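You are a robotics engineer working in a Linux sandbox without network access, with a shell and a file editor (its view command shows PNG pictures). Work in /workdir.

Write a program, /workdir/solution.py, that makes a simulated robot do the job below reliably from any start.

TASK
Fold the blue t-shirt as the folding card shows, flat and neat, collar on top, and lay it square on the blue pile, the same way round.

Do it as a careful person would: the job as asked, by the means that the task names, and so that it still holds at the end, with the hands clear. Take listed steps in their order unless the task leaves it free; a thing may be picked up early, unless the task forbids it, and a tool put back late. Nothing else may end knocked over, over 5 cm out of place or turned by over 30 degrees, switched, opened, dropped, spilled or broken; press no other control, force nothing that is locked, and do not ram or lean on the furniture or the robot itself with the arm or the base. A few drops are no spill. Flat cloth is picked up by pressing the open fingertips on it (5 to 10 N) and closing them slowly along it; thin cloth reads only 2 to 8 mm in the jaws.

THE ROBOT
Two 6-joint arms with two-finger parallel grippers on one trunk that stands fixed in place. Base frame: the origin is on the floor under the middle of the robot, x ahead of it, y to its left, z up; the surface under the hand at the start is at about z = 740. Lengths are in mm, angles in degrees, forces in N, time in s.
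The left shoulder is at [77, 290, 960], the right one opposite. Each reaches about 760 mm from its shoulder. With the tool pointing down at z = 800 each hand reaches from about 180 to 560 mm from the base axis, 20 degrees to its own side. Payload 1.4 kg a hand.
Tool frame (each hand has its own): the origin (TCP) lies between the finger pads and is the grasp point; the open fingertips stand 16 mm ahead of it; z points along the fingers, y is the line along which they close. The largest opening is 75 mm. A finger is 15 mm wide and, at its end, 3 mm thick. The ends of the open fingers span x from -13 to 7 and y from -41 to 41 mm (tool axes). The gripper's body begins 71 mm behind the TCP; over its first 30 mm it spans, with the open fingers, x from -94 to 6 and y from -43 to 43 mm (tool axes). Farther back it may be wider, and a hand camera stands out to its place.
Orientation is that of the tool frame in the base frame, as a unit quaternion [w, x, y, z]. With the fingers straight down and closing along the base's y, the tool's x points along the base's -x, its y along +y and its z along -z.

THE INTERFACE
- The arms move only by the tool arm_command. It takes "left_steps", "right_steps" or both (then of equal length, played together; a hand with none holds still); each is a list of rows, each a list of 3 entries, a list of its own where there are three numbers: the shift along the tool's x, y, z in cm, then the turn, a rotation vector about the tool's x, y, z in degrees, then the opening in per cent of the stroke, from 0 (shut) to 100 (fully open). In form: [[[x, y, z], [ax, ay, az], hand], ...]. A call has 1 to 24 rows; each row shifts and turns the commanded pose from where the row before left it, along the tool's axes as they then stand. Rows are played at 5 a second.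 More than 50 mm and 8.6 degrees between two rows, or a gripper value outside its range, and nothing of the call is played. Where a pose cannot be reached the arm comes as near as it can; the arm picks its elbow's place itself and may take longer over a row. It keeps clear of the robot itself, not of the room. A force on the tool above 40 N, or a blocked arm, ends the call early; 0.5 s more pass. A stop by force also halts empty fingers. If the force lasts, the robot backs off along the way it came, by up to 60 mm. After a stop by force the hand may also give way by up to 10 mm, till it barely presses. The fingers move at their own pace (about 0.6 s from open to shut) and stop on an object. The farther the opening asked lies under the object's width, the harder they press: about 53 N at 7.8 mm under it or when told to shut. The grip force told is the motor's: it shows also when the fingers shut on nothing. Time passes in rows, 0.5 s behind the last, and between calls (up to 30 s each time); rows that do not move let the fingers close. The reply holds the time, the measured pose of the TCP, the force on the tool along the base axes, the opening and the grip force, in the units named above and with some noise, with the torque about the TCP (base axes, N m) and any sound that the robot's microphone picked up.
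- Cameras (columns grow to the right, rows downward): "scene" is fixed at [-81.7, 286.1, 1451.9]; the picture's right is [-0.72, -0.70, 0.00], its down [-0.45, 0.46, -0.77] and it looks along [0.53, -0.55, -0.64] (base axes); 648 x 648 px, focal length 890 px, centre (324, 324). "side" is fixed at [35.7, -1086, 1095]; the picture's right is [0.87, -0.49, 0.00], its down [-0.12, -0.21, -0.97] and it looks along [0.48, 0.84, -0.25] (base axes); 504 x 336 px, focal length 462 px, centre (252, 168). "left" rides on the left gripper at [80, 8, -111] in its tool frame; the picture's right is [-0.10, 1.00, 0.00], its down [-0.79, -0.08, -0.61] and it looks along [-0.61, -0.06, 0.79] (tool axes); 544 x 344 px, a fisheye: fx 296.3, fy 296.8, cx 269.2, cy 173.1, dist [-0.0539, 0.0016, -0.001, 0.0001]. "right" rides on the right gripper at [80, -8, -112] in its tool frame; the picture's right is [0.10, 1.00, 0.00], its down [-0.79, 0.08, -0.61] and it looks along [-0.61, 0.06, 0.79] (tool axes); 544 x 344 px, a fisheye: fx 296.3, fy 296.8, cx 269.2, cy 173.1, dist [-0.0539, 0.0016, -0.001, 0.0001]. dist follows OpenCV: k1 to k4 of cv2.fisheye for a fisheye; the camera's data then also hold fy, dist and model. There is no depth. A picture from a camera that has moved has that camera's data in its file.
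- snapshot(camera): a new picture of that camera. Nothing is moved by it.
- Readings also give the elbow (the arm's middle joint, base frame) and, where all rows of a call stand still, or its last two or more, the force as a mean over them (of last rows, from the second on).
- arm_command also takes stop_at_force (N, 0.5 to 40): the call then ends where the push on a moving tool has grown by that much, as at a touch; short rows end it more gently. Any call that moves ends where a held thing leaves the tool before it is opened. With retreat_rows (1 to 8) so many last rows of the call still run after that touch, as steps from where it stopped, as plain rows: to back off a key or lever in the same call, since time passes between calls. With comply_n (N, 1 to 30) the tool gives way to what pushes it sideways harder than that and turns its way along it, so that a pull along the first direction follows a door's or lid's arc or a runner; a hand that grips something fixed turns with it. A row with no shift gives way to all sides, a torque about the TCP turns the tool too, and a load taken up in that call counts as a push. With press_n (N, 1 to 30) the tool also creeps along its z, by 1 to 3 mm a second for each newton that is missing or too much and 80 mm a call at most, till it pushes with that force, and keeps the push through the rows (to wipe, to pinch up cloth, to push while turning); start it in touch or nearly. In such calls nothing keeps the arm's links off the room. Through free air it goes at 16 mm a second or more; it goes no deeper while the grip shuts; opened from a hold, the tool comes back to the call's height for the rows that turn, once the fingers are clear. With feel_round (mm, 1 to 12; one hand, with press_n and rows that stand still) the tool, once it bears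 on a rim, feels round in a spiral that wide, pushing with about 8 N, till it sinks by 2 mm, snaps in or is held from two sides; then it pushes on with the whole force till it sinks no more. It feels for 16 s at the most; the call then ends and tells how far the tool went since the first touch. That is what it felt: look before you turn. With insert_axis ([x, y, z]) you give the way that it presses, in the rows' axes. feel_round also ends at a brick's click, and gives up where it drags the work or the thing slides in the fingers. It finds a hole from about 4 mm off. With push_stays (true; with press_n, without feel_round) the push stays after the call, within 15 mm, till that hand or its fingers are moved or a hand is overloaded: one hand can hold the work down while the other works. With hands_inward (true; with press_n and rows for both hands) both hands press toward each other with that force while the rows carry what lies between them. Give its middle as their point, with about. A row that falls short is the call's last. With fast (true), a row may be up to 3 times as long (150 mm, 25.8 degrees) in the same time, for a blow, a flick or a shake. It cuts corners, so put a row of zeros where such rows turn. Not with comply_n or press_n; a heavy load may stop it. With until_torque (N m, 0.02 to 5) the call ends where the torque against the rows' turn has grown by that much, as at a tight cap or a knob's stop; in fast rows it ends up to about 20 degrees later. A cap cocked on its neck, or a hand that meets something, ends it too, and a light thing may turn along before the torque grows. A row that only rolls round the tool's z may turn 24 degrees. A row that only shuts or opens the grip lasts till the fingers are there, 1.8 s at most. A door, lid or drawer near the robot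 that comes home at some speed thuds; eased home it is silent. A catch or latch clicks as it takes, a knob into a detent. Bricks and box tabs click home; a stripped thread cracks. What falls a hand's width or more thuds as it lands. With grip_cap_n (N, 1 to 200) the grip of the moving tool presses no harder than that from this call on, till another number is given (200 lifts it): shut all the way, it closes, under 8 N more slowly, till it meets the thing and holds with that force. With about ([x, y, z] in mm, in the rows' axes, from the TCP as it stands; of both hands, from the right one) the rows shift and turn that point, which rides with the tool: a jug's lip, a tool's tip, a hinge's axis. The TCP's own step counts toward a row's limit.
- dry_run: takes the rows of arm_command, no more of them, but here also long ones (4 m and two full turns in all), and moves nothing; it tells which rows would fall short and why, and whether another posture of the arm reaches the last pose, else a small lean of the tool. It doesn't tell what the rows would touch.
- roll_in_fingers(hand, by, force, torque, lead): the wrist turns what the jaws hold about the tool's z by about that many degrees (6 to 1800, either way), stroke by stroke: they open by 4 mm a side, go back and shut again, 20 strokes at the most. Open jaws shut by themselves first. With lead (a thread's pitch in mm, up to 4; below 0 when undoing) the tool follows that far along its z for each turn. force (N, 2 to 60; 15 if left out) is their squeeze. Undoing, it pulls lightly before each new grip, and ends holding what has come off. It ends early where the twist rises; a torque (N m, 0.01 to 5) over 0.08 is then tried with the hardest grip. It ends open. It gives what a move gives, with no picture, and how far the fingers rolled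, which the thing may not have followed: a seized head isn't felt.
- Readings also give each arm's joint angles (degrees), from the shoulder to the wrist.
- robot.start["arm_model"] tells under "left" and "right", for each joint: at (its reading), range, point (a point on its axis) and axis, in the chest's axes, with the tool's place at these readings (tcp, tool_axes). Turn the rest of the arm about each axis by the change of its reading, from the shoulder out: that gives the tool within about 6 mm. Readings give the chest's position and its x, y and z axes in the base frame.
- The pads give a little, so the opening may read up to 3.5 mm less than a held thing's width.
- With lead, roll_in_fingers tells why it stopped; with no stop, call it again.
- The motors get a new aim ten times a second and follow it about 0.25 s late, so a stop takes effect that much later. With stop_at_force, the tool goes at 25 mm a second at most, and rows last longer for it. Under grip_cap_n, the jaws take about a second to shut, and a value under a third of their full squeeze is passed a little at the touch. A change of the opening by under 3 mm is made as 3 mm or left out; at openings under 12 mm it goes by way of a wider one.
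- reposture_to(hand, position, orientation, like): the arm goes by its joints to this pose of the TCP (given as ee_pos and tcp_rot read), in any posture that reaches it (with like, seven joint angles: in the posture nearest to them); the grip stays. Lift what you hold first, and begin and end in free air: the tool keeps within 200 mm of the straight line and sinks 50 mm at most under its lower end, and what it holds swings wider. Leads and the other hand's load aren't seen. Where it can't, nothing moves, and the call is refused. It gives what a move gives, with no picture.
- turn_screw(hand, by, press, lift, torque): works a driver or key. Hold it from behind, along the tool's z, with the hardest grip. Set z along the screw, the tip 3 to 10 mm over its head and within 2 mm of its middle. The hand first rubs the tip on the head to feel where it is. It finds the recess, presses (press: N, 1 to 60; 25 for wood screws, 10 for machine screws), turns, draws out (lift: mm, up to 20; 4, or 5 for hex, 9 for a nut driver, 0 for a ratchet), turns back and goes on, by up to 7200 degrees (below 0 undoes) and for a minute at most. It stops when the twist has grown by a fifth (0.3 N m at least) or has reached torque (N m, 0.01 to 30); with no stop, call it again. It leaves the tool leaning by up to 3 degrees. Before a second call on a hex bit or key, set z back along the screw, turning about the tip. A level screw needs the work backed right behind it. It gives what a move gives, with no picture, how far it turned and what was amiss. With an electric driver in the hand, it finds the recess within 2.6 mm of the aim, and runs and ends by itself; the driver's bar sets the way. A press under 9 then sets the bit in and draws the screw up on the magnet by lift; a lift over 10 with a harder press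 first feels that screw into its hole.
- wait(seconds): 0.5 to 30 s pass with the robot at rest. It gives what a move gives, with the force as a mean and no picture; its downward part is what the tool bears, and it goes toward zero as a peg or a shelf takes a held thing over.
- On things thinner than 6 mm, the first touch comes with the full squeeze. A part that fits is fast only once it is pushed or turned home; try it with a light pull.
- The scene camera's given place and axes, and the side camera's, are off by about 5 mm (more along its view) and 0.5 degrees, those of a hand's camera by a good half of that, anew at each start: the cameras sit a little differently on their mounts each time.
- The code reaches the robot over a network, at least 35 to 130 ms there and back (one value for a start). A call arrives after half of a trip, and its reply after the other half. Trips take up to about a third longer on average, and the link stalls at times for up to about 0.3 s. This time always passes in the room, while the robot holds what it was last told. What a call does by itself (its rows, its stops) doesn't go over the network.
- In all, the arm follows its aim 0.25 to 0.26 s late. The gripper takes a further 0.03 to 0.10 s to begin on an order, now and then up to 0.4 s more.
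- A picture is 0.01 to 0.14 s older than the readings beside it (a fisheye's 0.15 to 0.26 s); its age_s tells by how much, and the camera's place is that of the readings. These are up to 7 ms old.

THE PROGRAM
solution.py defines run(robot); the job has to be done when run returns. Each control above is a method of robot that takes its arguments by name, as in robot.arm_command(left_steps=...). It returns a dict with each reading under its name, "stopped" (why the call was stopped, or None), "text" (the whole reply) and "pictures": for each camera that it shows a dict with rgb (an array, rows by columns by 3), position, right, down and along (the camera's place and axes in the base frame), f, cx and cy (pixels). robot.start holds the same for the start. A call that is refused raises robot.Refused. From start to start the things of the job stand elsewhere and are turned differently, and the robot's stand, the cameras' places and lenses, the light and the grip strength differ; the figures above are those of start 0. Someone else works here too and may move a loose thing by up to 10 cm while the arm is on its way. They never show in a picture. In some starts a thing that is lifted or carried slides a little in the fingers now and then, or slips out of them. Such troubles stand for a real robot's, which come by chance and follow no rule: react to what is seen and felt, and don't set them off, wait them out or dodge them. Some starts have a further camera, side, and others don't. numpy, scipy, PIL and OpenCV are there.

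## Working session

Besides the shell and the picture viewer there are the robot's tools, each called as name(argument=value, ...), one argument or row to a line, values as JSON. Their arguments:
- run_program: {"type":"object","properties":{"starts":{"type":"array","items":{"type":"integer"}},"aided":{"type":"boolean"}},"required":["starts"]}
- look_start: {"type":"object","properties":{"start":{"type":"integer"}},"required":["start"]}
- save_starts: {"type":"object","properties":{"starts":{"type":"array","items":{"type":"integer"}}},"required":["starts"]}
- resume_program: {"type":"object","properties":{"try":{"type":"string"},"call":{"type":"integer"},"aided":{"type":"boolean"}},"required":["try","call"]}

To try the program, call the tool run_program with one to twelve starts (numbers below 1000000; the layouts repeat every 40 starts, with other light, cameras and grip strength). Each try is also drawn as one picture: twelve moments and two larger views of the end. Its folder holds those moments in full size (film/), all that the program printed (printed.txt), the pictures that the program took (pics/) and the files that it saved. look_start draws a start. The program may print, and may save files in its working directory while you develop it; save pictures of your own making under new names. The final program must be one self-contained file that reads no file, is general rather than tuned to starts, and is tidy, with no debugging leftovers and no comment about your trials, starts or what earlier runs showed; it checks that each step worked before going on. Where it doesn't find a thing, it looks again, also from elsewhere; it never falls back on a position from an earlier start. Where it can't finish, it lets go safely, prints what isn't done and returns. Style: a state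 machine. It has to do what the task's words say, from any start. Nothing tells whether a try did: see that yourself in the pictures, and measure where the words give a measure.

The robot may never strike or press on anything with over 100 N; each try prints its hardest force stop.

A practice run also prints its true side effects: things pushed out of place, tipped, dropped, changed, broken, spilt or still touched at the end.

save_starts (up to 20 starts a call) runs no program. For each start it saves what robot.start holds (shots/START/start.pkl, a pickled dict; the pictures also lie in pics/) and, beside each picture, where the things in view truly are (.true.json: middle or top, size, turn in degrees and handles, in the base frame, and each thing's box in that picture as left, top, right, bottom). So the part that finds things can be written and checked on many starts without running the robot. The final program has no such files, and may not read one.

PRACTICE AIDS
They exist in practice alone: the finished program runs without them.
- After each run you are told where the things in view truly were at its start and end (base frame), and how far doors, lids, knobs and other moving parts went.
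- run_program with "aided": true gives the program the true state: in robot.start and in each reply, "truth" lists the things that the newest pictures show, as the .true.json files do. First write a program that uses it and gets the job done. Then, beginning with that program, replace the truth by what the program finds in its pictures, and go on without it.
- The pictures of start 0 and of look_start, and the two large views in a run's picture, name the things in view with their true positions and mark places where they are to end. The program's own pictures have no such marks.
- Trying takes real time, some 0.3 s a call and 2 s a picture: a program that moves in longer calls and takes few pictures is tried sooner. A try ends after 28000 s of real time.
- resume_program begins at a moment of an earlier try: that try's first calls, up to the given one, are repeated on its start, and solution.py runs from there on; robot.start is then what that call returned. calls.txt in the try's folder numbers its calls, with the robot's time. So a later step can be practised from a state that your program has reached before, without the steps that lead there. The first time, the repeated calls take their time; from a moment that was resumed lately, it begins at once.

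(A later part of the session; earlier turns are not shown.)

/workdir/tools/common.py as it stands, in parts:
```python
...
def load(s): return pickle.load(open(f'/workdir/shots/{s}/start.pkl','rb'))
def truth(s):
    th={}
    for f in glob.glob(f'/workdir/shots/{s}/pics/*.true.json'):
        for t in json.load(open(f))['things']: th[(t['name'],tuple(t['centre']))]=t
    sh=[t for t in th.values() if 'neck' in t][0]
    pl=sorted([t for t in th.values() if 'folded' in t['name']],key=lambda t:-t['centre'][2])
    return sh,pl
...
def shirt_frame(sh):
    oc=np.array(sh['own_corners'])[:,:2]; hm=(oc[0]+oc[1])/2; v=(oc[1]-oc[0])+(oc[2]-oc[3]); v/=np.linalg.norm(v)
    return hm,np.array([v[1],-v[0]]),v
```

```bash
cd /workdir; cat src/lib1.py src/lib2.py src/e5.py
```

```text
# ---- vectorised posture search
def unit(v): return v/np.maximum(np.linalg.norm(v,axis=-1,keepdims=True),1e-9)
def dot(a,b): return (a*b).sum(-1)
HAND_BALLS=np.array([[80,0,-111,24],[45,0,-120,12],[-44,0,-120,33],[-44,0,-155,33]]+[[x,y,-86,20] for x in(-78,-44,-10) for y in(-28,28)]+[[-30,0,-55,16]],float)
def posture(h,p,R):
    """p (n,3), R (n,3,3) -> excess over the limits (n), balls (n,m,3), radii (m)"""
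    x,z=R[...,0],R[...,2]; W=p-L4*z-OFF*x; e=unit((W-BASE[h])*[1,1,0]); n=np.cross(UP,e)
    d=unit(z-dot(z,n)[:,None]*n); x0=np.cross(n,d); P=W-L3*d; S=BASE[h]+20*e
    r,v=dot(P-S,e),(P-S)[:,2]; D=np.hypot(r,v)
    el=np.arccos(np.clip((D*D-L1*L1-L2*L2)/(2*L1*L2),-1,1)); q2=np.arctan2(r,v)-np.arctan2(L2*np.sin(el),L1+L2*np.cos(el))
    q4=np.degrees(np.arctan2(dot(d,e),d[:,2])%(2*np.pi)-q2-el)-13.76; q5=np.degrees(np.arcsin(np.clip(dot(z,n),-1,1)))
    q6=np.degrees(np.arctan2(dot(x,np.cross(z,x0)),dot(x,x0)))
    over=np.maximum.reduce([D-500,3*(abs(q4)-83),3*(abs(q5)-75),3*(abs(q6)-111),170-D])
    E=S+L1*(np.sin(q2)[:,None]*e+np.cos(q2)[:,None]*UP); up=np.cross(unit(P-E),n); E2=E+45*up+.25*(P-E)
    arm=[S+t*(E-S) for t in(.3,.5,.7,.85,1)]+[E2+t*(P-E2) for t in(0,.25,.5,.75,1)]+[W,W-60*x0]
    hand=p[:,None]+np.einsum('nij,mj->nmi',R,HAND_BALLS[:,:3])
    return over,np.concatenate([np.stack(arm,1),hand],1)
RADII=np.r_[[58]*5,[58]*4,48,42,42,HAND_BALLS[:,3]]
def box_distance(P,centre,half,R=np.eye(3)):
    q=abs((P-centre)@R)-half
    return np.linalg.norm(np.maximum(q,0),axis=-1)+np.minimum(q.max(-1),0)
def trouble(h,p,R,other=None,boxes=(),floor=TABLE):
    over,B=posture(h,p,R)
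    gaps=[B[:,5:,2]-floor-RADII[5:]-6, box_distance(B[:,5:],np.array([30,0,835.]),np.array([130,470,58.]))-RADII[5:]-16]
    gaps+=[box_distance(B,*bx)-RADII-8 for bx in boxes]
    if other is not None:
        gaps.append((np.linalg.norm(B[:,:,None]-other,axis=-1)-RADII[:,None]-RADII).min(-1)-22)
    return np.maximum(over,np.max([-g.min(1) for g in gaps],0))
def balls(h,p,R): return posture(h,p[None],R[None])[1][0]
def oris(A):
    return Rot.from_euler('ZXY',np.c_[A[:,0],A[:,2],-A[:,1]],degrees=True).as_matrix()@DOWN
def solve(h,tip,want,weight=(1,1,1),near=None,**kw):
    """angles (yaw, tilt, side) nearest to those wanted with which the fingertips reach tip"""
    want=np.array(want,float); best=want if near is None else np.array(near,float)
    grid=np.stack(np.meshgrid(*[np.arange(-3,4.)]*3),-1).reshape(-1,3)
    for step in ((25,10,4,1.5) if near is None else (4,1.5)):
        A=best+grid*step; R=oris(A); t=trouble(h,tip-R@TIP,R,**kw)
        c=(((A-want)*weight)**2).sum(1)**.5+6*np.maximum(t,0); k=c.argmin(); best=A[k]
    return best,t[k]
def pose_of(tip,A):
    R=oris(np.array([A],float))[0]; return tcp(tip,R),R
from scipy.optimize import least_squares
from scipy.spatial import cKDTree
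HALF=[(0,166.5),(265,167),(251,206),(254,211),(341,256),(348,253),(378,208),(402,167),(418,125),(437,70),(451,54),(440,32),(435,0)]
SHIRT=np.array(HALF+[(a,-b) for a,b in HALF[-2::-1]],float)
class Outline:
    def __init__(s,poly):
        P=[];N=[]; poly=np.array(poly,float)
        for a,b in zip(poly,np.roll(poly,-1,0)):
            L=np.linalg.norm(b-a); n=max(1,int(L)); d=(b-a)/L
            P.append(a+((np.arange(n)+.5)/n)[:,None]*(b-a)); N.append(np.tile([-d[1],d[0]],(n,1)))
        s.P=np.vstack(P); s.N=np.vstack(N); s.tree=cKDTree(s.P)
FLAT=Outline(SHIRT)
def rays(c,uv):
    x=(uv[:,0]-c['cx'])/c['f']; y=(uv[:,1]-c['cy'])/c.get('fy',c['f'])
    if c.get('model')=='fisheye':
        rd=np.hypot(x,y)+1e-9; t=rd.copy(); k=c['dist']
        for _ in range(8): t2=t*t; t=rd/(1+t2*(k[0]+t2*(k[1]+t2*(k[2]+t2*k[3]))))
        d=np.stack([x/rd*np.sin(t),y/rd*np.sin(t),np.cos(t)],1)
    else: d=unit(np.stack([x,y,np.ones_like(x)],1))
    return d@np.array([c['right'],c['down'],c['along']])
def on_plane(o,d,z): return o+((z-o[2])/np.minimum(d[:,2],-1e-3))[:,None]*d
def edges(c):
    im=cv2.GaussianBlur(c['rgb'].astype(np.float32),(0,0),0.8)+4
    q=np.log(im[...,2]/im[...,0])
    blue=((q>0.2)&(im[...,2]>22)).astype(np.uint8); wood=((q<-0.55)&(im[...,0]>1.08*im[...,1])).astype(np.uint8)
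    ok=(cv2.dilate(blue,np.ones((7,7)))&cv2.dilate(wood,np.ones((7,7))))>0; d=im[...,2]-im[...,0]
    def loc(m):
        m=cv2.erode(m,np.ones((3,3))).astype(np.float32); return cv2.blur(d*m,(11,11))/(cv2.blur(m,(11,11))+1e-6)
    e=d-(loc(blue)+loc(wood))/2; pts=[]
    for ax in (0,1):
        a=e[:-1,:-1]; b=e[1:,:-1] if ax==0 else e[:-1,1:]
        i,j=np.nonzero((a*b<0)&ok[:-1,:-1]&(abs(a-b)>3)); t=a[i,j]/(a[i,j]-b[i,j])
        pts.append(np.stack([j+t*(ax==1),i+t*(ax==0)],1))
    return np.vstack(pts)
def local_shift(c,F,at,outline=FLAT,radius=70,z=3):
    """how far the cloth round the point at (u,v) appears shifted in this picture, in the base frame"""
    P=on_plane(np.array(c['position']),rays(c,edges(c)),TABLE+z)-F.o; Q=np.c_[P@F.u,P@F.v]-at
    Q=Q[np.linalg.norm(Q,axis=1)<radius+25]; x=np.zeros(3)
    if len(Q)<30: return np.zeros(3)
    move=lambda x:(Q-x[:2])@rot(UP,x[2])[:2,:2]+at
    for gate in (35,25,15,10,6):
        M=move(x); dist,i=outline.tree.query(M); k=(dist<gate)&(np.linalg.norm(M-at,axis=1)<radius)
        x=least_squares(lambda x:np.r_[dot(move(x)-outline.P[i],outline.N[i])[k]/6,x/[15,15,4]],x,loss='soft_l1').x
    log('   local',x,k.sum())
    return x[0]*F.u+x[1]*F.v
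def tip_of(b,h): p,R=b.pose(h); return p+R@TIP
def transit(b,tg,rise=0):
    """straight moves for the hands, the tool leaning as needed on the way; tg: hand -> (tip, angles, opening)"""
    paths={}
    n=max(max(np.linalg.norm(t-b.cmd[h][0]-b.cmd[h][1]@TIP)/45,np.abs(np.array(A)-angles(b.cmd[h][1])).max()/7) for h,(t,A,g) in tg.items()); n=int(np.ceil(n))
    for h,(t,A,g) in tg.items():
        t0=b.cmd[h][0]+b.cmd[h][1]@TIP; A0=angles(b.cmd[h][1]); path=[]; last=A0
        for k in range(1,n+1):
            s=k/n; tip=t0+s*(t-t0)+UP*rise*np.sin(np.pi*s); want=A0+s*(np.array(A)-A0)
            last,_=solve(h,tip,want,near=want); path.append((*pose_of(tip,last),g))
        paths[h]=path
    b.play('transit',paths)
def angles(R):
    a=Rot.from_matrix(R@DOWN).as_euler('ZXY',degrees=True); return np.array([a[0],-a[2],a[1]])
PARK={'left':(np.array([300,330,900.]),(0,0,0),75),'right':(np.array([290,-310,900.]),(0,0,0),75)}
def pinch(b,F,G,P,outline=FLAT):
    """G: hand -> (edge point (u,v), inward direction in the base frame, wanted yaw)"""
    S={}; w=P['w']
    for h,(at,inw,yaw) in G.items():
        A,t=solve(h,F(*at,2)+inw*(P['ins']-w/2),(yaw,0,0),(2,1,8)); ax=dirn(A[0]+90); ax=ax*np.sign(ax@inw)
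        S[h]=[F(*at)+ax*P['ins'],ax,A]; log(h,A,t)
    mid=lambda h,g: S[h][0]-S[h][1]*(w/2-(w-g)/2*P['shift']+1)
    transit(b,{h:(mid(h,w)+UP*80,S[h][2],w) for h in S})
    b.play('hover',{h:[(*pose_of(mid(h,w)+UP*22,S[h][2]),w)]*2 for h in S})
    err={h:(tip_of(b,h)-mid(h,w))*[1,1,0] for h in S}; off={}
    for h in S: off[h]=local_shift(b.snap(h)[0],F,np.array(G[h][0]),outline); S[h][0]=S[h][0]+off[h]
    def at(h,g,z,f): return (*pressed(h,*pose_of(mid(h,g)-err[h]+UP*z,S[h][2]),f),g)
    b.play('down',{h:[at(h,w,14,0),at(h,w,3,0),at(h,w,3,P['F'])] for h in S})
    z={h:tip_of(b,h)[2]-TABLE for h in S}; log('   miss',[tip_of(b,h)-mid(h,w) for h in S])
    if P.get('pics'): b.snap(*S)
    b.play('close',{h:[at(h,g,z[h],P['F']) for g in np.linspace(w,0,P['nc']+1)[1:]]+[at(h,0,z[h],P['F'])] for h in S})
    b.snap(*S)
    return {h:dict(anchor=S[h][0],off=off[h],A=S[h][2],z=z[h],tip=tip_of(b,h)) for h in S}
def carry(b,F,H,goal,P,n=12):
    """goal: hand -> (tip, wanted angles)"""
    paths={};ends={}
    for h,(T,A1) in goal.items():
        p0=H[h]['tip']; A=H[h]['A']; d=np.linalg.norm((T-p0)[:2])/2; path=[]; last=A
        for a in np.linspace(0,1,n+1)[1:]:
            s=(1-np.cos(np.pi*a))/2; tip=p0+(T-p0)*s+UP*(P['k']*d*np.sin(np.pi*a))
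            last,t=solve(h,tip,A+a*(np.array(A1)-A),near=last); path.append((*pose_of(tip,last),0))
        paths[h]=path; ends[h]=(tip,last,unit((T-p0)*[1,1,0])); log('   end',h,last,t)
    b.play('fold',paths); log('   miss',[tip_of(b,h)-ends[h][0] for h in ends])
    if P.get('pics'): b.snap(*ends)
    paths={}
    for h,(tip,A,go) in ends.items():
        paths[h]=[(*pose_of(tip+go*a+UP*zz,solve(h,tip+go*a+UP*zz,A,near=A)[0]),g) for a,zz,g in P['rel']]
    b.play('release',paths)
def view(b,F,tag):
    transit(b,{'right':PARK['right'],'left':(F(90,0,215),solve('left',F(90,0,215),(F.ang,0,0))[0],75)})
    b.snap('left'); show_truth(tag,b.truth,F)
def mirror(p,a,c):
    d=unit(c-a); r=p-a; return a+2*(r@d)*d-r
def hem(b,F,sg,P,full):
    h='left' if sg>0 else 'right'; o='right' if sg>0 else 'left'
    transit(b,{o:PARK[o]})
    H=pinch(b,F,{h:((12,sg*166.5),-sg*F.v,F.ang)},P); off=H[h]['off']
    T=mirror(H[h]['anchor'],F(0,sg*93)+off,(F(400,sg*93) if full else F(P['apex'],sg*167))+off)
    carry(b,F,H,{h:(T+UP*P['hend'],(F.ang+(0 if full else sg*25),0,-sg*P['lean']))},P,7)
def sleeve(b,F,sg,P):
    h='left' if sg>0 else 'right'; o='right' if sg>0 else 'left'
    transit(b,{o:PARK[o]})
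    H=pinch(b,F,{h:((P['su'],sg*(209+(P['su']-251)*.52)),-sg*F.v,F.ang+sg*10)},P); off=H[h]['off']
    T=mirror(H[h]['anchor'],F(0,sg*93)+off,F(400,sg*93)+off)
    carry(b,F,H,{h:(T+UP*(P['hend']+3),(F.ang-sg*10,0,-sg*P['lean']))},P,12)
def run(robot):
    b=Body(robot); st=start_no(); F=true_shirt(robot.start['truth'])
    P=dict(w=32,ins=18,F=8,nc=5,k=.85,hend=10,pics=1,shift=1,lean=0,su=330,apex=300,first='hem',rel=((4,0,10),(10,0,22),(16,0,32),(24,6,32),(30,25,32),(30,70,32)))
    P.update({3:{},17:dict(w=24,ins=13),25:dict(w=40,ins=24),24:dict(lean=-25),28:dict(su=300),7:dict(F=13),
              11:dict(first='sleeve'),29:dict(first='sleeve',su=300,lean=-25)}[st])
    for sg in (-1,1):
        if P['first']=='hem':
            hem(b,F,sg,P,0)
            if sg<0: view(b,F,'hem')
            sleeve(b,F,sg,P)
        else:
            sleeve(b,F,sg,P); view(b,F,'sleeve'); break
        view(b,F,'side')
```

```bash
cd /workdir; cat tools/common.py tools/rows.py tools/sum.sh; ls runs/008_start3 runs/008_start3/pics runs/008_start3/film
```

```text
import pickle,json,numpy as np,cv2,glob,os
np.set_printoptions(precision=1, suppress=True, linewidth=200)
def load(s): return pickle.load(open(f'/workdir/shots/{s}/start.pkl','rb'))
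def truth(s):
    th={}
    for f in glob.glob(f'/workdir/shots/{s}/pics/*.true.json'):
        for t in json.load(open(f))['things']: th[(t['name'],tuple(t['centre']))]=t
    sh=[t for t in th.values() if 'neck' in t][0]
    pl=sorted([t for t in th.values() if 'folded' in t['name']],key=lambda t:-t['centre'][2])
    return sh,pl
def loadpic(f):
    f=f[:-4] if f.endswith('.png') else f
    c=json.load(open(f+'.json')); c={k:(np.array(v) if isinstance(v,list) else v) for k,v in c.items()}
    c['rgb']=cv2.imread(f+'.png')[:,:,::-1].copy(); return c
def proj(c,P):
    d=P-c['position']; x=d@c['right']; y=d@c['down']; z=d@c['along']
    if c.get('model')=='fisheye':
        r=np.hypot(x,y)+1e-9; t=np.arctan2(r,z); k=c['dist']; t2=t*t
        s=t*(1+t2*(k[0]+t2*(k[1]+t2*(k[2]+t2*k[3]))))/r
        s=np.where(t<1.3,s,1e3)
        return np.stack([c['cx']+c['f']*x*s,c['cy']+c['fy']*y*s],-1)
    z=np.where(z>1,z,1e-3)
    return np.stack([c['cx']+c['f']*x/z,c['cy']+c['f']*y/z],-1)
def top(c,z=742,x0=100,x1=950,y0=-750,y1=650,res=2):
    X,Y=np.meshgrid(np.arange(x1,x0,-res),np.arange(y1,y0,-res),indexing='ij')
    uv=proj(c,np.stack([X,Y,np.full(X.shape,z)],-1).astype(float)).astype(np.float32)
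    return cv2.remap(np.ascontiguousarray(c['rgb'][:,:,::-1]),uv[...,0],uv[...,1],cv2.INTER_LINEAR)
def shirt_frame(sh):
    oc=np.array(sh['own_corners'])[:,:2]; hm=(oc[0]+oc[1])/2; v=(oc[1]-oc[0])+(oc[2]-oc[3]); v/=np.linalg.norm(v)
    return hm,np.array([v[1],-v[0]]),v
import sys,cv2,numpy as np,os,glob
# rows.py out height run:idx,idx,... ...   one row per argument; fixed cameras are cropped round a base point
sys.path.insert(0,'/workdir/tools'); from common import *
out,H=sys.argv[1],int(sys.argv[2]); ctr=np.array([float(x) for x in os.environ.get('CTR','430,30,760').split(',')]); rad=float(os.environ.get('RAD',300))
rows=[]
for a in sys.argv[3:]:
    ims=[]
    for part in a.split('+'):
      run,idx=part.split(':')
      for i in idx.split(','):
        flip=i.endswith('f'); tp=i.endswith('t'); i=i.rstrip('ft')
        fs=sorted(glob.glob(f'/workdir/runs/{run}/pics/*.png'))
        if i[0] in 'slrd':
            fs=[f for f in fs if {'s':'scene','l':'left','r':'right','d':'side'}[i[0]] in os.path.basename(f)]; k=int(i[1:])
            if not -len(fs)<=k<len(fs): continue
            f=fs[k]
        else: f=[f for f in fs if os.path.basename(f).startswith('%03d'%int(i))][0]
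        c=loadpic(f); im=c['rgb'][:,:,::-1]
        if tp: im=top(c,ctr[2],ctr[0]-rad,ctr[0]+rad,ctr[1]-rad*.8,ctr[1]+rad*.8,2*rad/H)
        elif 'model' not in c:
            u=proj(c,ctr); r=c['f']*rad/np.linalg.norm(ctr-c['position'])
            im=cv2.getRectSubPix(np.ascontiguousarray(im),(int(2*r),int(1.6*r)),(float(u[0]),float(u[1])))
        elif flip: im=im[::-1,::-1]
        im=cv2.resize(im,(int(im.shape[1]*H/im.shape[0]),H),interpolation=cv2.INTER_CUBIC)
        im=np.clip(im.astype(np.float32)*float(os.environ.get('GAIN',1.25)),0,255).astype(np.uint8)
        cv2.putText(im,run.replace('_start','/')+' '+os.path.basename(f)[:5],(3,14),0,0.5,(0,255,255),1); ims.append(im)
    if ims: rows.append(np.hstack(ims))
w=max(r.shape[1] for r in rows)
cv2.imwrite(out,np.vstack([np.pad(r,((0,0),(0,w-r.shape[1]),(0,0))) for r in rows]))
for d in runs/$1_*; do echo "== $d $(grep -c '!reach' $d/log.txt) reach, $(grep -c 'stopped\|out of reach' $d/log.txt) short; gaps $(grep ' close ' $d/log.txt | grep -o ' g[0-9.]*' | tr -d '\n'); $(grep -o 't[0-9.]* real[0-9]*' $d/log.txt | tail -1)"; grep -h "$2" $d/log.txt | cut -c1-${3:-170}; done
runs/008_start3:
calls.txt
cmd_001.pkl
cmd_002.pkl
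cmd_003.pkl
cmd_004.pkl
cmd_005.pkl
cmd_006.pkl
cmd_007.pkl
cmd_008.pkl
cmd_009.pkl
cmd_010.pkl
cmd_011.pkl
cmd_012.pkl
cmd_013.pkl
cmd_014.pkl
cmd_015.pkl
cmd_016.pkl
cmd_017.pkl
cmd_018.pkl
cmd_019.pkl
cmd_020.pkl
cmd_021.pkl
cmd_022.pkl
cmd_023.pkl
cmd_024.pkl
cmd_025.pkl
cmd_026.pkl
cmd_027.pkl
cmd_028.pkl
cmd_029.pkl
cmd_030.pkl
cmd_031.pkl
cmd_032.pkl
cmd_033.pkl
cmd_034.pkl
cmd_035.pkl
cmd_036.pkl
cmd_037.pkl
cmd_038.pkl
cmd_039.pkl
cmd_040.pkl
cmd_041.pkl
cmd_042.pkl
cmd_043.pkl
cmd_044.pkl
cmd_045.pkl
cmd_046.pkl
cmd_047.pkl
cmd_048.pkl
cmd_049.pkl
cmd_050.pkl
film
film.png
log.pkl
log.txt
pics
printed.txt
solution.py

runs/008_start3/film:
00_0s.png
01_6s.png
02_12s.png
03_19s.png
04_27s.png
05_32s.png
06_32s.png
07_38s.png
08_44s.png
09_50s.png
10_56s.png
11_60s.png

runs/008_start3/pics:
000_left.json
000_left.png
000_right.json
000_right.png
000_scene.json
000_scene.png
000_side.json
000_side.png
004_right.json
004_right.png
007_right.json
007_right.png
009_right.json
009_right.png
011_right.json
011_right.png
015_left.json
015_left.png
020_right.json
020_right.png
022_right.json
022_right.png
024_right.json
024_right.png
027_right.json
027_right.png
031_left.json
031_left.png
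035_left.json
035_left.png
038_left.json
038_left.png
040_left.json
040_left.png
042_left.json
042_left.png
048_left.json
048_left.png
051_left.json
051_left.png
053_left.json
053_left.png
056_left.json
056_left.png
059_left.json
059_left.png
```

```bash
cd /workdir; python3 tools/rows.py v/a.png 270 008_start3:4f,7f,9f,11f 008_start3:15f,20f,22f,24f 008_start3:27f,31f,59f 008_start11:r2f,r3f,r4f,l-1f; cat runs/008_start3/log.txt | cut -c1-200 | head -50
```

```text
#1 transit t1.4 real2 | l [296 327 914] e[-4 -3 -2] r[-0 2 1] F[4 0 0] g75.0 
right [  1.  -29.5   0. ] -1.3596264341098845
#2 transit t3.1 real4 | r [ 215 -132 837] e[-1 -3 4] r[-2 -0 -0] F[ 0 -0 1] g32.5 
#3 hover t4.4 real5 | r [ 218 -130 779] e[1 0 4] r[-1 -1 0] F[-0 1 2] g32.5 
   local [-0.6  3.9 -1.3] 249
#5 down t5.9 real58 | r [ 219 -126 755] e[-12 -3 20] r[-1 4 -1] F[-0 -2 9] g32.5 
   miss [array([ 3.3, -0.6,  2.3])]
#7 close t7.9 real140 | r [ 218 -116 756] e[-12 -9 21] r[-1 4 -0] F[-0 -4 10] g1.2 
   end right [-26.5 -15.5  -8. ] -0.4840696086331491
#9 fold t10.2 real230 | r [234 -9 767] e[-0 0 3] r[ 2 -1 2] F[-2 -3 1] g1.2 
   miss [array([-0.3,  0.6,  2.9])]
#11 release t12.1 real264 | r [243 19 824] e[ 3 -1 -10] r[ 0 -0 0] F[ 0 0 -1] g31.6 
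#12 transit t14.4 real271 | r [ 289 -307 911] e[-1 3 -5] r[ 0 1 -3] F[ 1 -1 -3] g75.0 | l [286 35 972] e[ 2 -2 2] r[-2 -1 -1] F[-2 2 -1] g75.0 
hem own [[33, -38, 17], [-2, 164, 3], [344, 251, 3], [332, -248, 3]] neck [433, -1, 3] corners [[4, -90], [390, -165], [334, 259], [-2, 164]] top 765.0
#14 transit t16.7 real275 | l [301 328 921] e[ 1 -2 5] r[0 0 2] F[0 0 2] g75.0 
right [-9.  0.  0.] 0.019646954675067718
#15 transit t18.8 real277 | r [ 535 -210 840] e[ 8 -2 5] r[ 0 -2 1] F[-5 -2 -1] g32.5 
#16 hover t20.0 real279 | r [ 526 -210 784] e[-3 -2 8] r[0 0 0] F[-7 -1 1] g32.5 
   local [-18.9  11.6  -9.6] 321
#18 down t21.4 real288 | r [ 504 -198 756] e[-0 -1 24] r[1 1 1] F[5 1 9] g32.2 
   miss [array([-5.5, -2.1,  1.4])]
#20 close t23.3 real311 | r [ 506 -189 756] e[-1 -7 26] r[0 0 0] F[-8 -3 8] g1.6 
   end right [ 9.  21.5 15.5] -0.2826141792429553
#22 fold t26.8 real347 | r [500 88 772] e[-2 -6 6] r[-1 0 -1] F[-2 -3 0] g1.6 
   miss [array([-1.8, -6.8,  5.9])]
#24 release t28.9 real370 | r [501 122 820] e[ 1 -1 -15] r[-1 -0 -0] F[ 0 1 -1] g32.2 
#25 transit t32.1 real379 | r [ 297 -308 914] e[ 7 2 -2] r[ 1 -1 -2] F[ 2 -1 1] g75.0 | l [284 37 972] e[0 0 2] r[-1 -1 -1] F[-3 2 -1] g75.0 
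side own [[25, -39, 13], [-2, 164, 3], [345, 250, 3], [328, 60, 26]] neck [431, -3, 3] corners [[2, -90], [426, -82], [345, 250], [-2, 164]] top 773.0
#27 transit t33.0 real383 | r [ 294 -309 914] e[ 4 1 -2] r[ 1 -0 -1] F[ 3 -1 1] g75.0 
left [  1.  -32.5   0. ] -3.3126001820458555
#28 transit t34.9 real384 | l [209 202 837] e[-2 0 5] r[1 0 1] F[ 0 -0 1] g31.9 
#29 hover t36.1 real386 | l [211 202 778] e[0 0 4] r[ 1 -0 0] F[-1 -0 2] g31.9 
   local [-8.  -8.1 -0.2] 245
#31 down t37.6 real395 | l [208 195 754] e[-16 5 20] r[1 5 0] F[0 2 8] g31.6 
   miss [array([5. , 2.2, 1.5])]
#33 close t39.6 real427 | l [207 184 753] e[-16 10 21] r[ 1 5 -0] F[-1 3 10] g0.0 
   end left [ 30.5 -18.    8.5] -0.4204910213693438
#35 fold t42.1 real440 | l [226 82 768] e[-1 4 4] r[-0 0 -1] F[-1 2 1] g0.0 
   miss [array([-0.6,  4.3,  4.1])]
#37 release t44.1 real450 | l [238 48 828] e[ 5 -0 -6] r[-1 -1 -1] F[1 1 0] g32.5 
#38 transit t45.0 real452 | r [ 294 -309 914] e[ 4 1 -2] r[ 1 -0 -1] F[2 0 1] g75.0 
left [11.  0.  0.] -16.371067838413808
#39 transit t47.5 real454 | l [523 290 838] e[ 4 -1 3] r[-0 -2 2] F[-6 1 -0] g32.5 
#40 hover t48.8 real455 | l [520 292 785] e[1 1 8] r[-0 -0 1] F[-0 0 0] g32.5 
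   local [-3.  -0.8  1.3] 285
#42 down t50.2 real461 | l [515 290 757] e[ 7 1 23] r[-0 -2 1] F[1 1 7] g32.2 
   miss [array([-0.8,  0.8,  1.8])]
#44 close t52.2 real483 | l [516 284 756] e[ 5 9 24] r[ 0 -2 0] F[-6 2 6] g1.9 
   end left [-8.5 16.  -7.5] -1.2234106979408352
#46 fold t55.6 real514 | l [518 -0 778] e[-2 3 11] r[-0 0 1] F[ 1 -1 1] g1.9 
```

View /workdir/v/a.png

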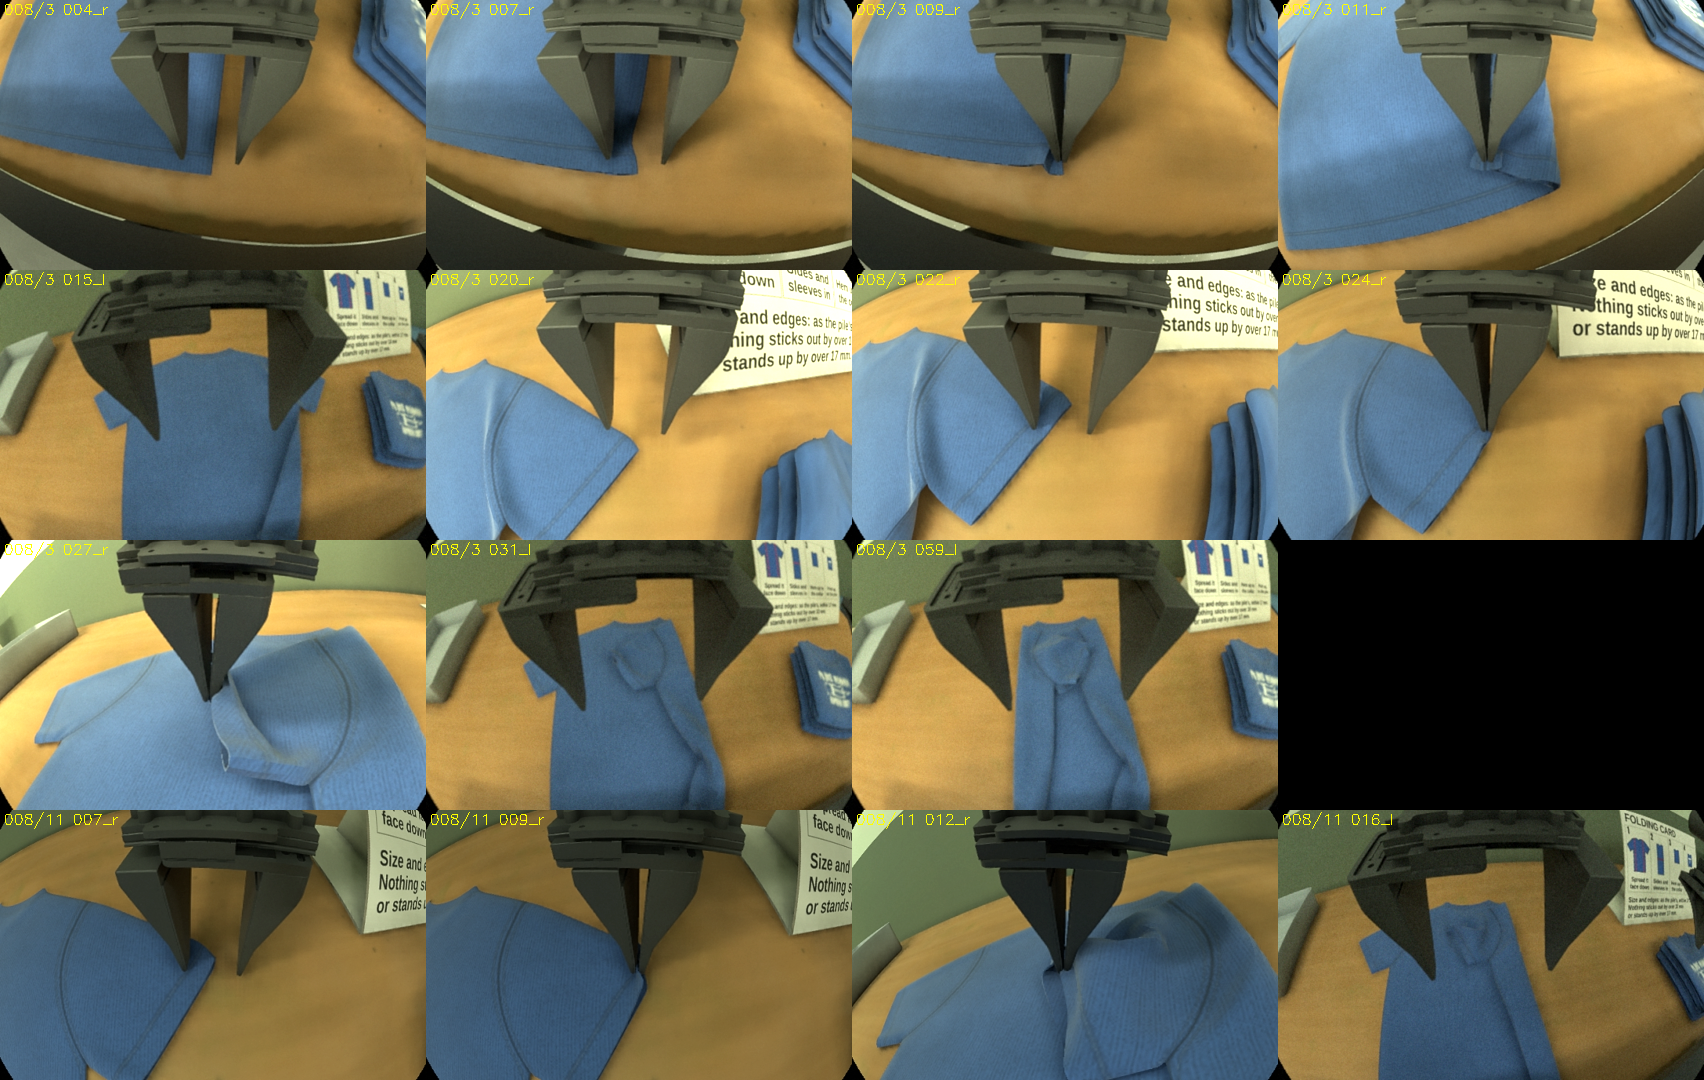

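```bash
cd /workdir; python3 tools/rows.py v/a.png 270 008_start3:35f,38f,40f,42f 008_start25:4f,7f,9f,11f 008_start7:4f,7f,9f,11f 008_start17:4f,7f,9f,11f;  bash tools/sum.sh 008 ' close \| down ' 130 | head -40
```

```text
== runs/008_start11 0 reach, 0 short; gaps  g2.7; t16.6 real270
#5 down t5.9 real43 | r [ 510 -172 755] e[ 7 4 23] r[ 1 -2 1] F[-0 -0 8] g32.1 
#7 close t7.8 real103 | r [ 512 -165 756] e[ 5 -4 27] r[ 1 -1 0] F[-7 -3 8] g2.7 
== runs/008_start17 0 reach, 0 short; gaps  g0.5 g2.3 g0.0 g1.6; t58.5 real499
#5 down t5.8 real60 | r [ 225 -125 756] e[-12 1 18] r[-1 4 -1] F[-1 -0 9] g24.2 
#7 close t7.7 real115 | r [ 224 -119 756] e[-13 -5 19] r[ 0 4 -1] F[-1 -4 9] g0.5 
#18 down t21.1 real190 | r [ 531 -213 756] e[10 3 25] r[ 1 -2 0] F[2 0 6] g23.7 
#20 close t23.1 real238 | r [ 530 -208 756] e[ 8 -4 27] r[ 1 -2 -0] F[-7 -2 7] g2.3 
#31 down t37.0 real338 | l [225 198 760] e[-13 3 20] r[ 1 4 -0] F[2 0 9] g23.7 
#33 close t39.0 real363 | l [223 191 760] e[-14 8 17] r[ 1 4 -0] F[-1 2 9] g0.0 
#42 down t49.0 real408 | l [534 287 757] e[ 9 0 25] r[-0 -2 0] F[-4 1 7] g24.6 
#44 close t50.9 real441 | l [534 283 756] e[ 7 7 25] r[-0 -2 -0] F[-2 2 6] g1.6 
== runs/008_start24 0 reach, 0 short; gaps  g0.0 g2.0 g0.0 g1.3; t59.3 real461
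#5 down t5.5 real22 | r [ 237 -167 761] e[-12 -0 20] r[-0 4 -0] F[-1 -0 12] g32.4 
#7 close t7.5 real81 | r [ 237 -158 760] e[-11 -7 16] r[-1 3 -0] F[-1 -4 10] g0.0 
#18 down t21.2 real204 | r [ 541 -227 758] e[ 9 3 27] r[ 1 -2 0] F[ 4 -0 10] g32.0 
#20 close t23.2 real227 | r [ 542 -220 758] e[ 9 -5 28] r[ 0 -2 -0] F[-7 -3 8] g2.0 
#31 down t37.2 real301 | l [207 157 762] e[-14 4 27] r[0 5 0] F[ 0 3 12] g31.9 
#33 close t39.2 real333 | l [207 146 761] e[-14 9 21] r[1 5 0] F[-1 3 9] g0.0 
#42 down t49.4 real387 | l [497 263 758] e[ 4 1 23] r[-0 -1 -0] F[3 0 8] g31.9 
#44 close t51.4 real408 | l [500 255 757] e[ 3 8 23] r[-0 -1 -0] F[-7 4 7] g1.3 
== runs/008_start25 0 reach, 0 short; gaps  g0.0 g2.5 g2.2 g1.6; t58.9 real517
#5 down t5.7 real48 | r [ 227 -105 757] e[-14 -5 18] r[-1 4 -0] F[-2 -3 8] g39.9 
#7 close t7.7 real112 | r [229 -90 757] e[-12 -10 19] r[-1 4 0] F[-3 -4 9] g0.0 
#18 down t21.3 real194 | r [ 541 -193 758] e[ 8 3 28] r[ 1 -2 0] F[1 0 7] g40.0 
#20 close t23.2 real242 | r [ 544 -183 757] e[ 7 -6 29] r[ 0 -2 0] F[-8 -3 6] g2.5 
#31 down t37.5 real327 | l [235 211 760] e[-12 2 18] r[ 0 4 -0] F[ 0 2 11] g39.9 
#33 close t39.4 real348 | l [233 197 760] e[-12 8 16] r[ 1 3 -1] F[-1 3 9] g2.2 
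#42 down t49.5 real423 | l [518 282 757] e[ 3 1 24] r[-0 -1 -1] F[ 6 1 10] g40.0 
#44 close t51.4 real443 | l [520 271 757] e[ 2 9 25] r[ 1 -1 -0] F[-7 3 8] g1.6 
== runs/008_start28 0 reach, 1 short; gaps  g1.6 g0.9 g0.0 g1.2; t57.5 real531
#5 down t5.6 real62 | r [ 224 -157 758] e[-11 2 21] r[-1 4 -1] F[-1 -1 8] g31.7 
#7 close t7.5 real111 | r [ 222 -150 758] e[-11 -8 19] r[-1 4 0] F[-1 -2 9] g1.6 
#18 down t20.9 real265 | r [ 475 -204 758] e[-0 1 22] r[1 0 1] F[ 5 -0 9] g31.7 
#20 close t22.8 real290 | r [ 476 -196 757] e[-1 -7 22] r[-0 0 -0] F[-7 -3 7] g0.9 
#31 down t36.6 real363 | l [199 154 759] e[-10 8 26] r[2 6 0] F[ 1 2 13] g31.7 
#33 close t38.5 real395 | l [198 144 759] e[-10 14 21] r[2 5 1] F[-1 3 11] g0.0 
#42 down t48.5 real452 | l [453 240 758] e[ 4 2 19] r[-0 1 -0] F[ 4 -0 9] g32.2 
#44 close t50.5 real472 | l [455 234 756] e[ 3 11 18] r[ 1 -0 -0] F[-6 2 7] g1.2 
== runs/008_start29 0 reach, 0 short; gaps  g3.4; t16.4 real254
```

View /workdir/v/a.png

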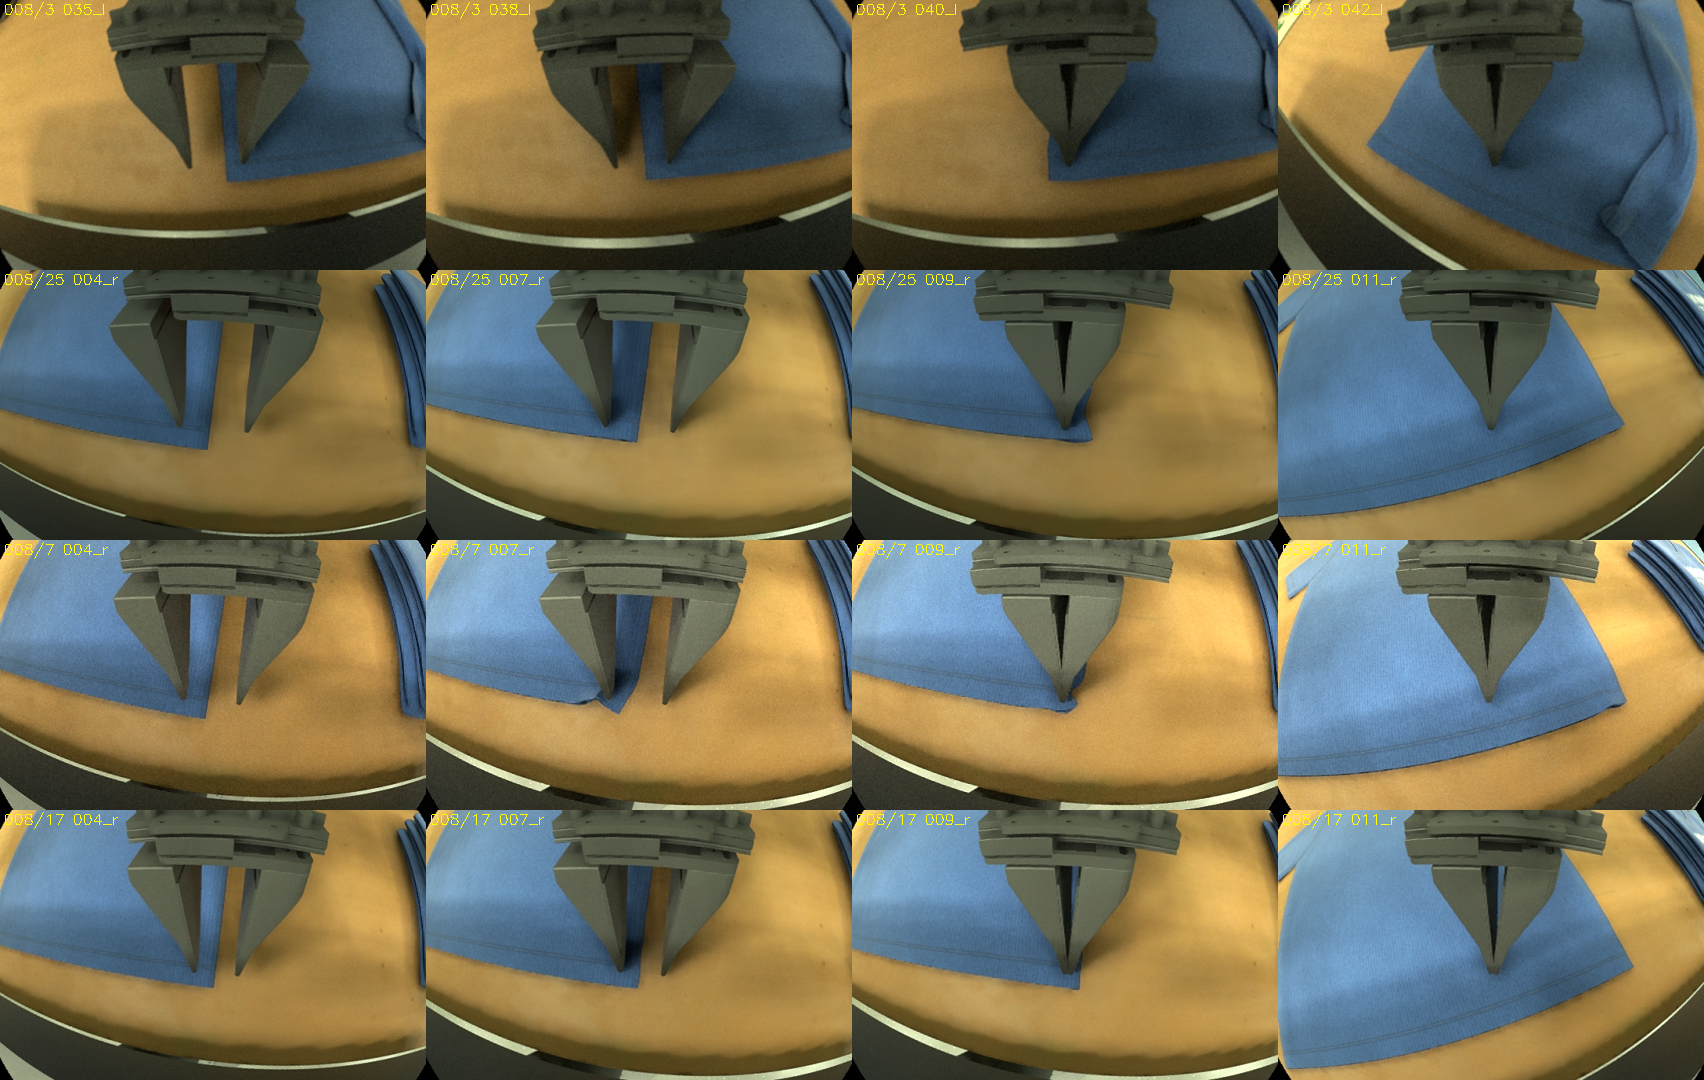

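```bash
cd /workdir; cat > tools/t6.py <<'E'
import sys; sys.path.insert(0,'tools'); from common import *
B={1:np.array([60,300]),-1:np.array([60,-300])}
for s in range(40):
    sh,pl=truth(s); o,u,v=shirt_frame(sh); P=lambda a,b:o+a*u+b*v; d=lambda sg,p:int(np.linalg.norm(p-B[sg]))
    th=[t for f in glob.glob(f'/workdir/shots/{s}/pics/*.true.json') for t in json.load(open(f))['things']]
    print(s,o.round(),int(np.degrees(np.arctan2(u[1],u[0]))),'cx',int(min(P(0,167)[0],P(0,-167)[0])),'slv',[d(g,P(330,g*235)) for g in(1,-1)],'end',[d(g,P(330,-g*50)) for g in(1,-1)],'up',[d(g,P(425,g*70)) for g in(1,-1)],'bund',d(-1,P(235,0)),'pile',np.round(pl[0]['centre'][:2]) if pl else None, round((pl[0]['yaw_deg'] if 'yaw_deg' in pl[0] else pl[0].get('turn',0))) if pl else None)
print(pl[0]); print(sh); print({t['name'] for t in th})
E
python3 tools/t6.py | tr -d '.' | tr -s ' '
```

```text
0 [238 -47] 10 cx 206 slv [461, 551] end [611, 611] up [615, 662] bund 504 pile [ 312 -438] 0
1 [330 156] 0 cx 328 slv [604, 641] end [629, 785] up [697, 796] bund 681 pile [ 428 -342] 0
2 [322 94] -2 cx 313 slv [604, 597] end [649, 731] up [708, 747] bund 626 pile [ 461 -295] 0
3 [194 36] 1 cx 190 slv [459, 479] end [557, 605] up [587, 622] bund 501 pile [ 378 -363] 0
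4 [215 32] 13 cx 174 slv [420, 562] end [541, 653] up [559, 689] bund 545 pile [ 352 -346] 0
5 [283 66] 6 cx 264 slv [525, 601] end [608, 708] up [647, 738] bund 601 pile [ 390 -341] 0
6 [250 22] 11 cx 217 slv [467, 581] end [585, 666] up [605, 706] bund 559 pile [ 351 -439] 0
7 [216 62] -3 cx 206 slv [499, 483] end [572, 626] up [615, 635] bund 523 pile [ 323 -371] 0
8 [272 84] 4 cx 258 slv [523, 587] end [595, 707] up [640, 730] bund 601 pile [ 360 -331] 0
9 [226 24] -13 cx 188 slv [554, 435] end [621, 581] up [668, 587] bund 479 pile [ 341 -473] 0
10 [ 200 -116] 10 cx 168 slv [438, 507] end [622, 541] up [607, 602] bund 434 pile [ 341 -436] 0
11 [202 101] -4 cx 187 slv [491, 471] end [543, 635] up [595, 632] bund 535 pile [ 308 -431] 0
12 [258 48] 1 cx 252 slv [520, 547] end [604, 664] up [643, 687] bund 558 pile [ 364 -386] 0
13 [244 68] -5 cx 228 slv [533, 502] end [595, 646] up [644, 654] bund 543 pile [ 400 -386] 0
14 [290 -14] 15 cx 245 slv [486, 626] end [625, 680] up [636, 735] bund 573 pile [ 347 -374] 0
15 [232 162] -5 cx 215 slv [527, 514] end [542, 695] up [612, 683] bund 596 pile [ 327 -326] 0
16 [274 -42] 3 cx 263 slv [536, 558] end [661, 631] up [680, 676] bund 523 pile [ 401 -421] 0
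17 [206 40] 0 cx 204 slv [479, 485] end [569, 614] up [604, 629] bund 509 pile [ 318 -428] 0
18 [263 4] -4 cx 250 slv [557, 515] end [645, 628] up [683, 653] bund 522 pile [ 362 -390] 0
19 [234 62] 2 cx 228 slv [495, 531] end [576, 657] up [615, 675] bund 551 pile [ 371 -415] 0
20 [192 -10] 6 cx 173 slv [436, 492] end [567, 589] up [580, 621] bund 482 pile [ 379 -488] 0
21 [284 -6] 5 cx 267 slv [531, 583] end [644, 664] up [669, 706] bund 557 pile [ 440 -420] 0
22 [244 -39] 12 cx 208 slv [458, 565] end [607, 624] up [612, 675] bund 517 pile [ 364 -456] 0
23 [204 67] -5 cx 187 slv [497, 460] end [564, 613] up [609, 615] bund 511 pile [ 300 -420] 0
24 [202 0] 4 cx 189 slv [455, 497] end [575, 599] up [594, 629] bund 493 pile [ 335 -365] 0
25 [213 56] 0 cx 211 slv [485, 495] end [566, 629] up [605, 643] bund 525 pile [ 330 -392] 0
26 [204 114] 5 cx 187 slv [456, 536] end [519, 680] up [565, 689] bund 576 pile [ 314 -304] 0
27 [250 -18] -1 cx 245 slv [533, 514] end [640, 612] up [668, 644] bund 506 pile [ 350 -363] 0
28 [195 4] 2 cx 186 slv [455, 483] end [572, 591] up [592, 617] bund 485 pile [ 316 -370] 0
29 [230 36] 4 cx 216 slv [480, 534] end [579, 644] up [609, 670] bund 538 pile [ 315 -375] 0
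30 [188 57] 7 cx 166 slv [427, 511] end [525, 633] up [554, 653] bund 528 pile [ 387 -392] 0
31 [304 118] 1 cx 301 slv [572, 609] end [617, 744] up [675, 759] bund 639 pile [ 438 -313] 0
32 [307 38] 8 cx 282 slv [538, 627] end [637, 714] up [669, 754] bund 607 pile [ 420 -295] 0
33 [206 116] 11 cx 172 slv [436, 574] end [507, 701] up [548, 720] bund 596 pile [ 310 -327] 0
34 [204 68] 0 cx 203 slv [476, 490] end [553, 630] up [593, 640] bund 526 pile [ 301 -439] 0
35 [324 100] -1 cx 318 slv [600, 607] end [645, 740] up [704, 756] bund 635 pile [ 390 -273] 0
36 [240 -10] 9 cx 211 slv [464, 557] end [595, 635] up [609, 678] bund 527 pile [ 333 -375] 0
37 [268 53] 4 cx 256 slv [520, 571] end [605, 683] up [643, 709] bund 576 pile [ 379 -378] 0
38 [185 76] 3 cx 173 slv [439, 497] end [522, 635] up [558, 647] bund 532 pile [ 302 -366] 0
39 [194 8] 9 cx 167 slv [422, 514] end [550, 610] up [564, 643] bund 503 pile [ 367 -445] 0
{'name': 'folded blue t-shirt', 'centre': [3670, -4450, 7920], 'size': [1890, 2290, 210], 'yaw': -920, 'tilt': 0, 'foot_top_z': [7820, 8020], 'box': [-43, 85, 20, 202]}
{'name': 'blue t-shirt', 'centre': [4230, 450, 7420], 'corners': [[2210, -1570, 7420], [5690, -1940, 7430], [4960, 3120, 7430], [1680, 1720, 7420]], 'top_z': 7480, 'own_corners': [[2210, -1570, 7420], [1680, 1720, 7420], [4960, 3120, 7430], [5770, -1830, 7430]], 'lies_open': 10, 'neck': [6230, 770, 7420], 'box': [36, -66, 410, 239]}
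{'blue t-shirt', 'folded blue t-shirt'}
```

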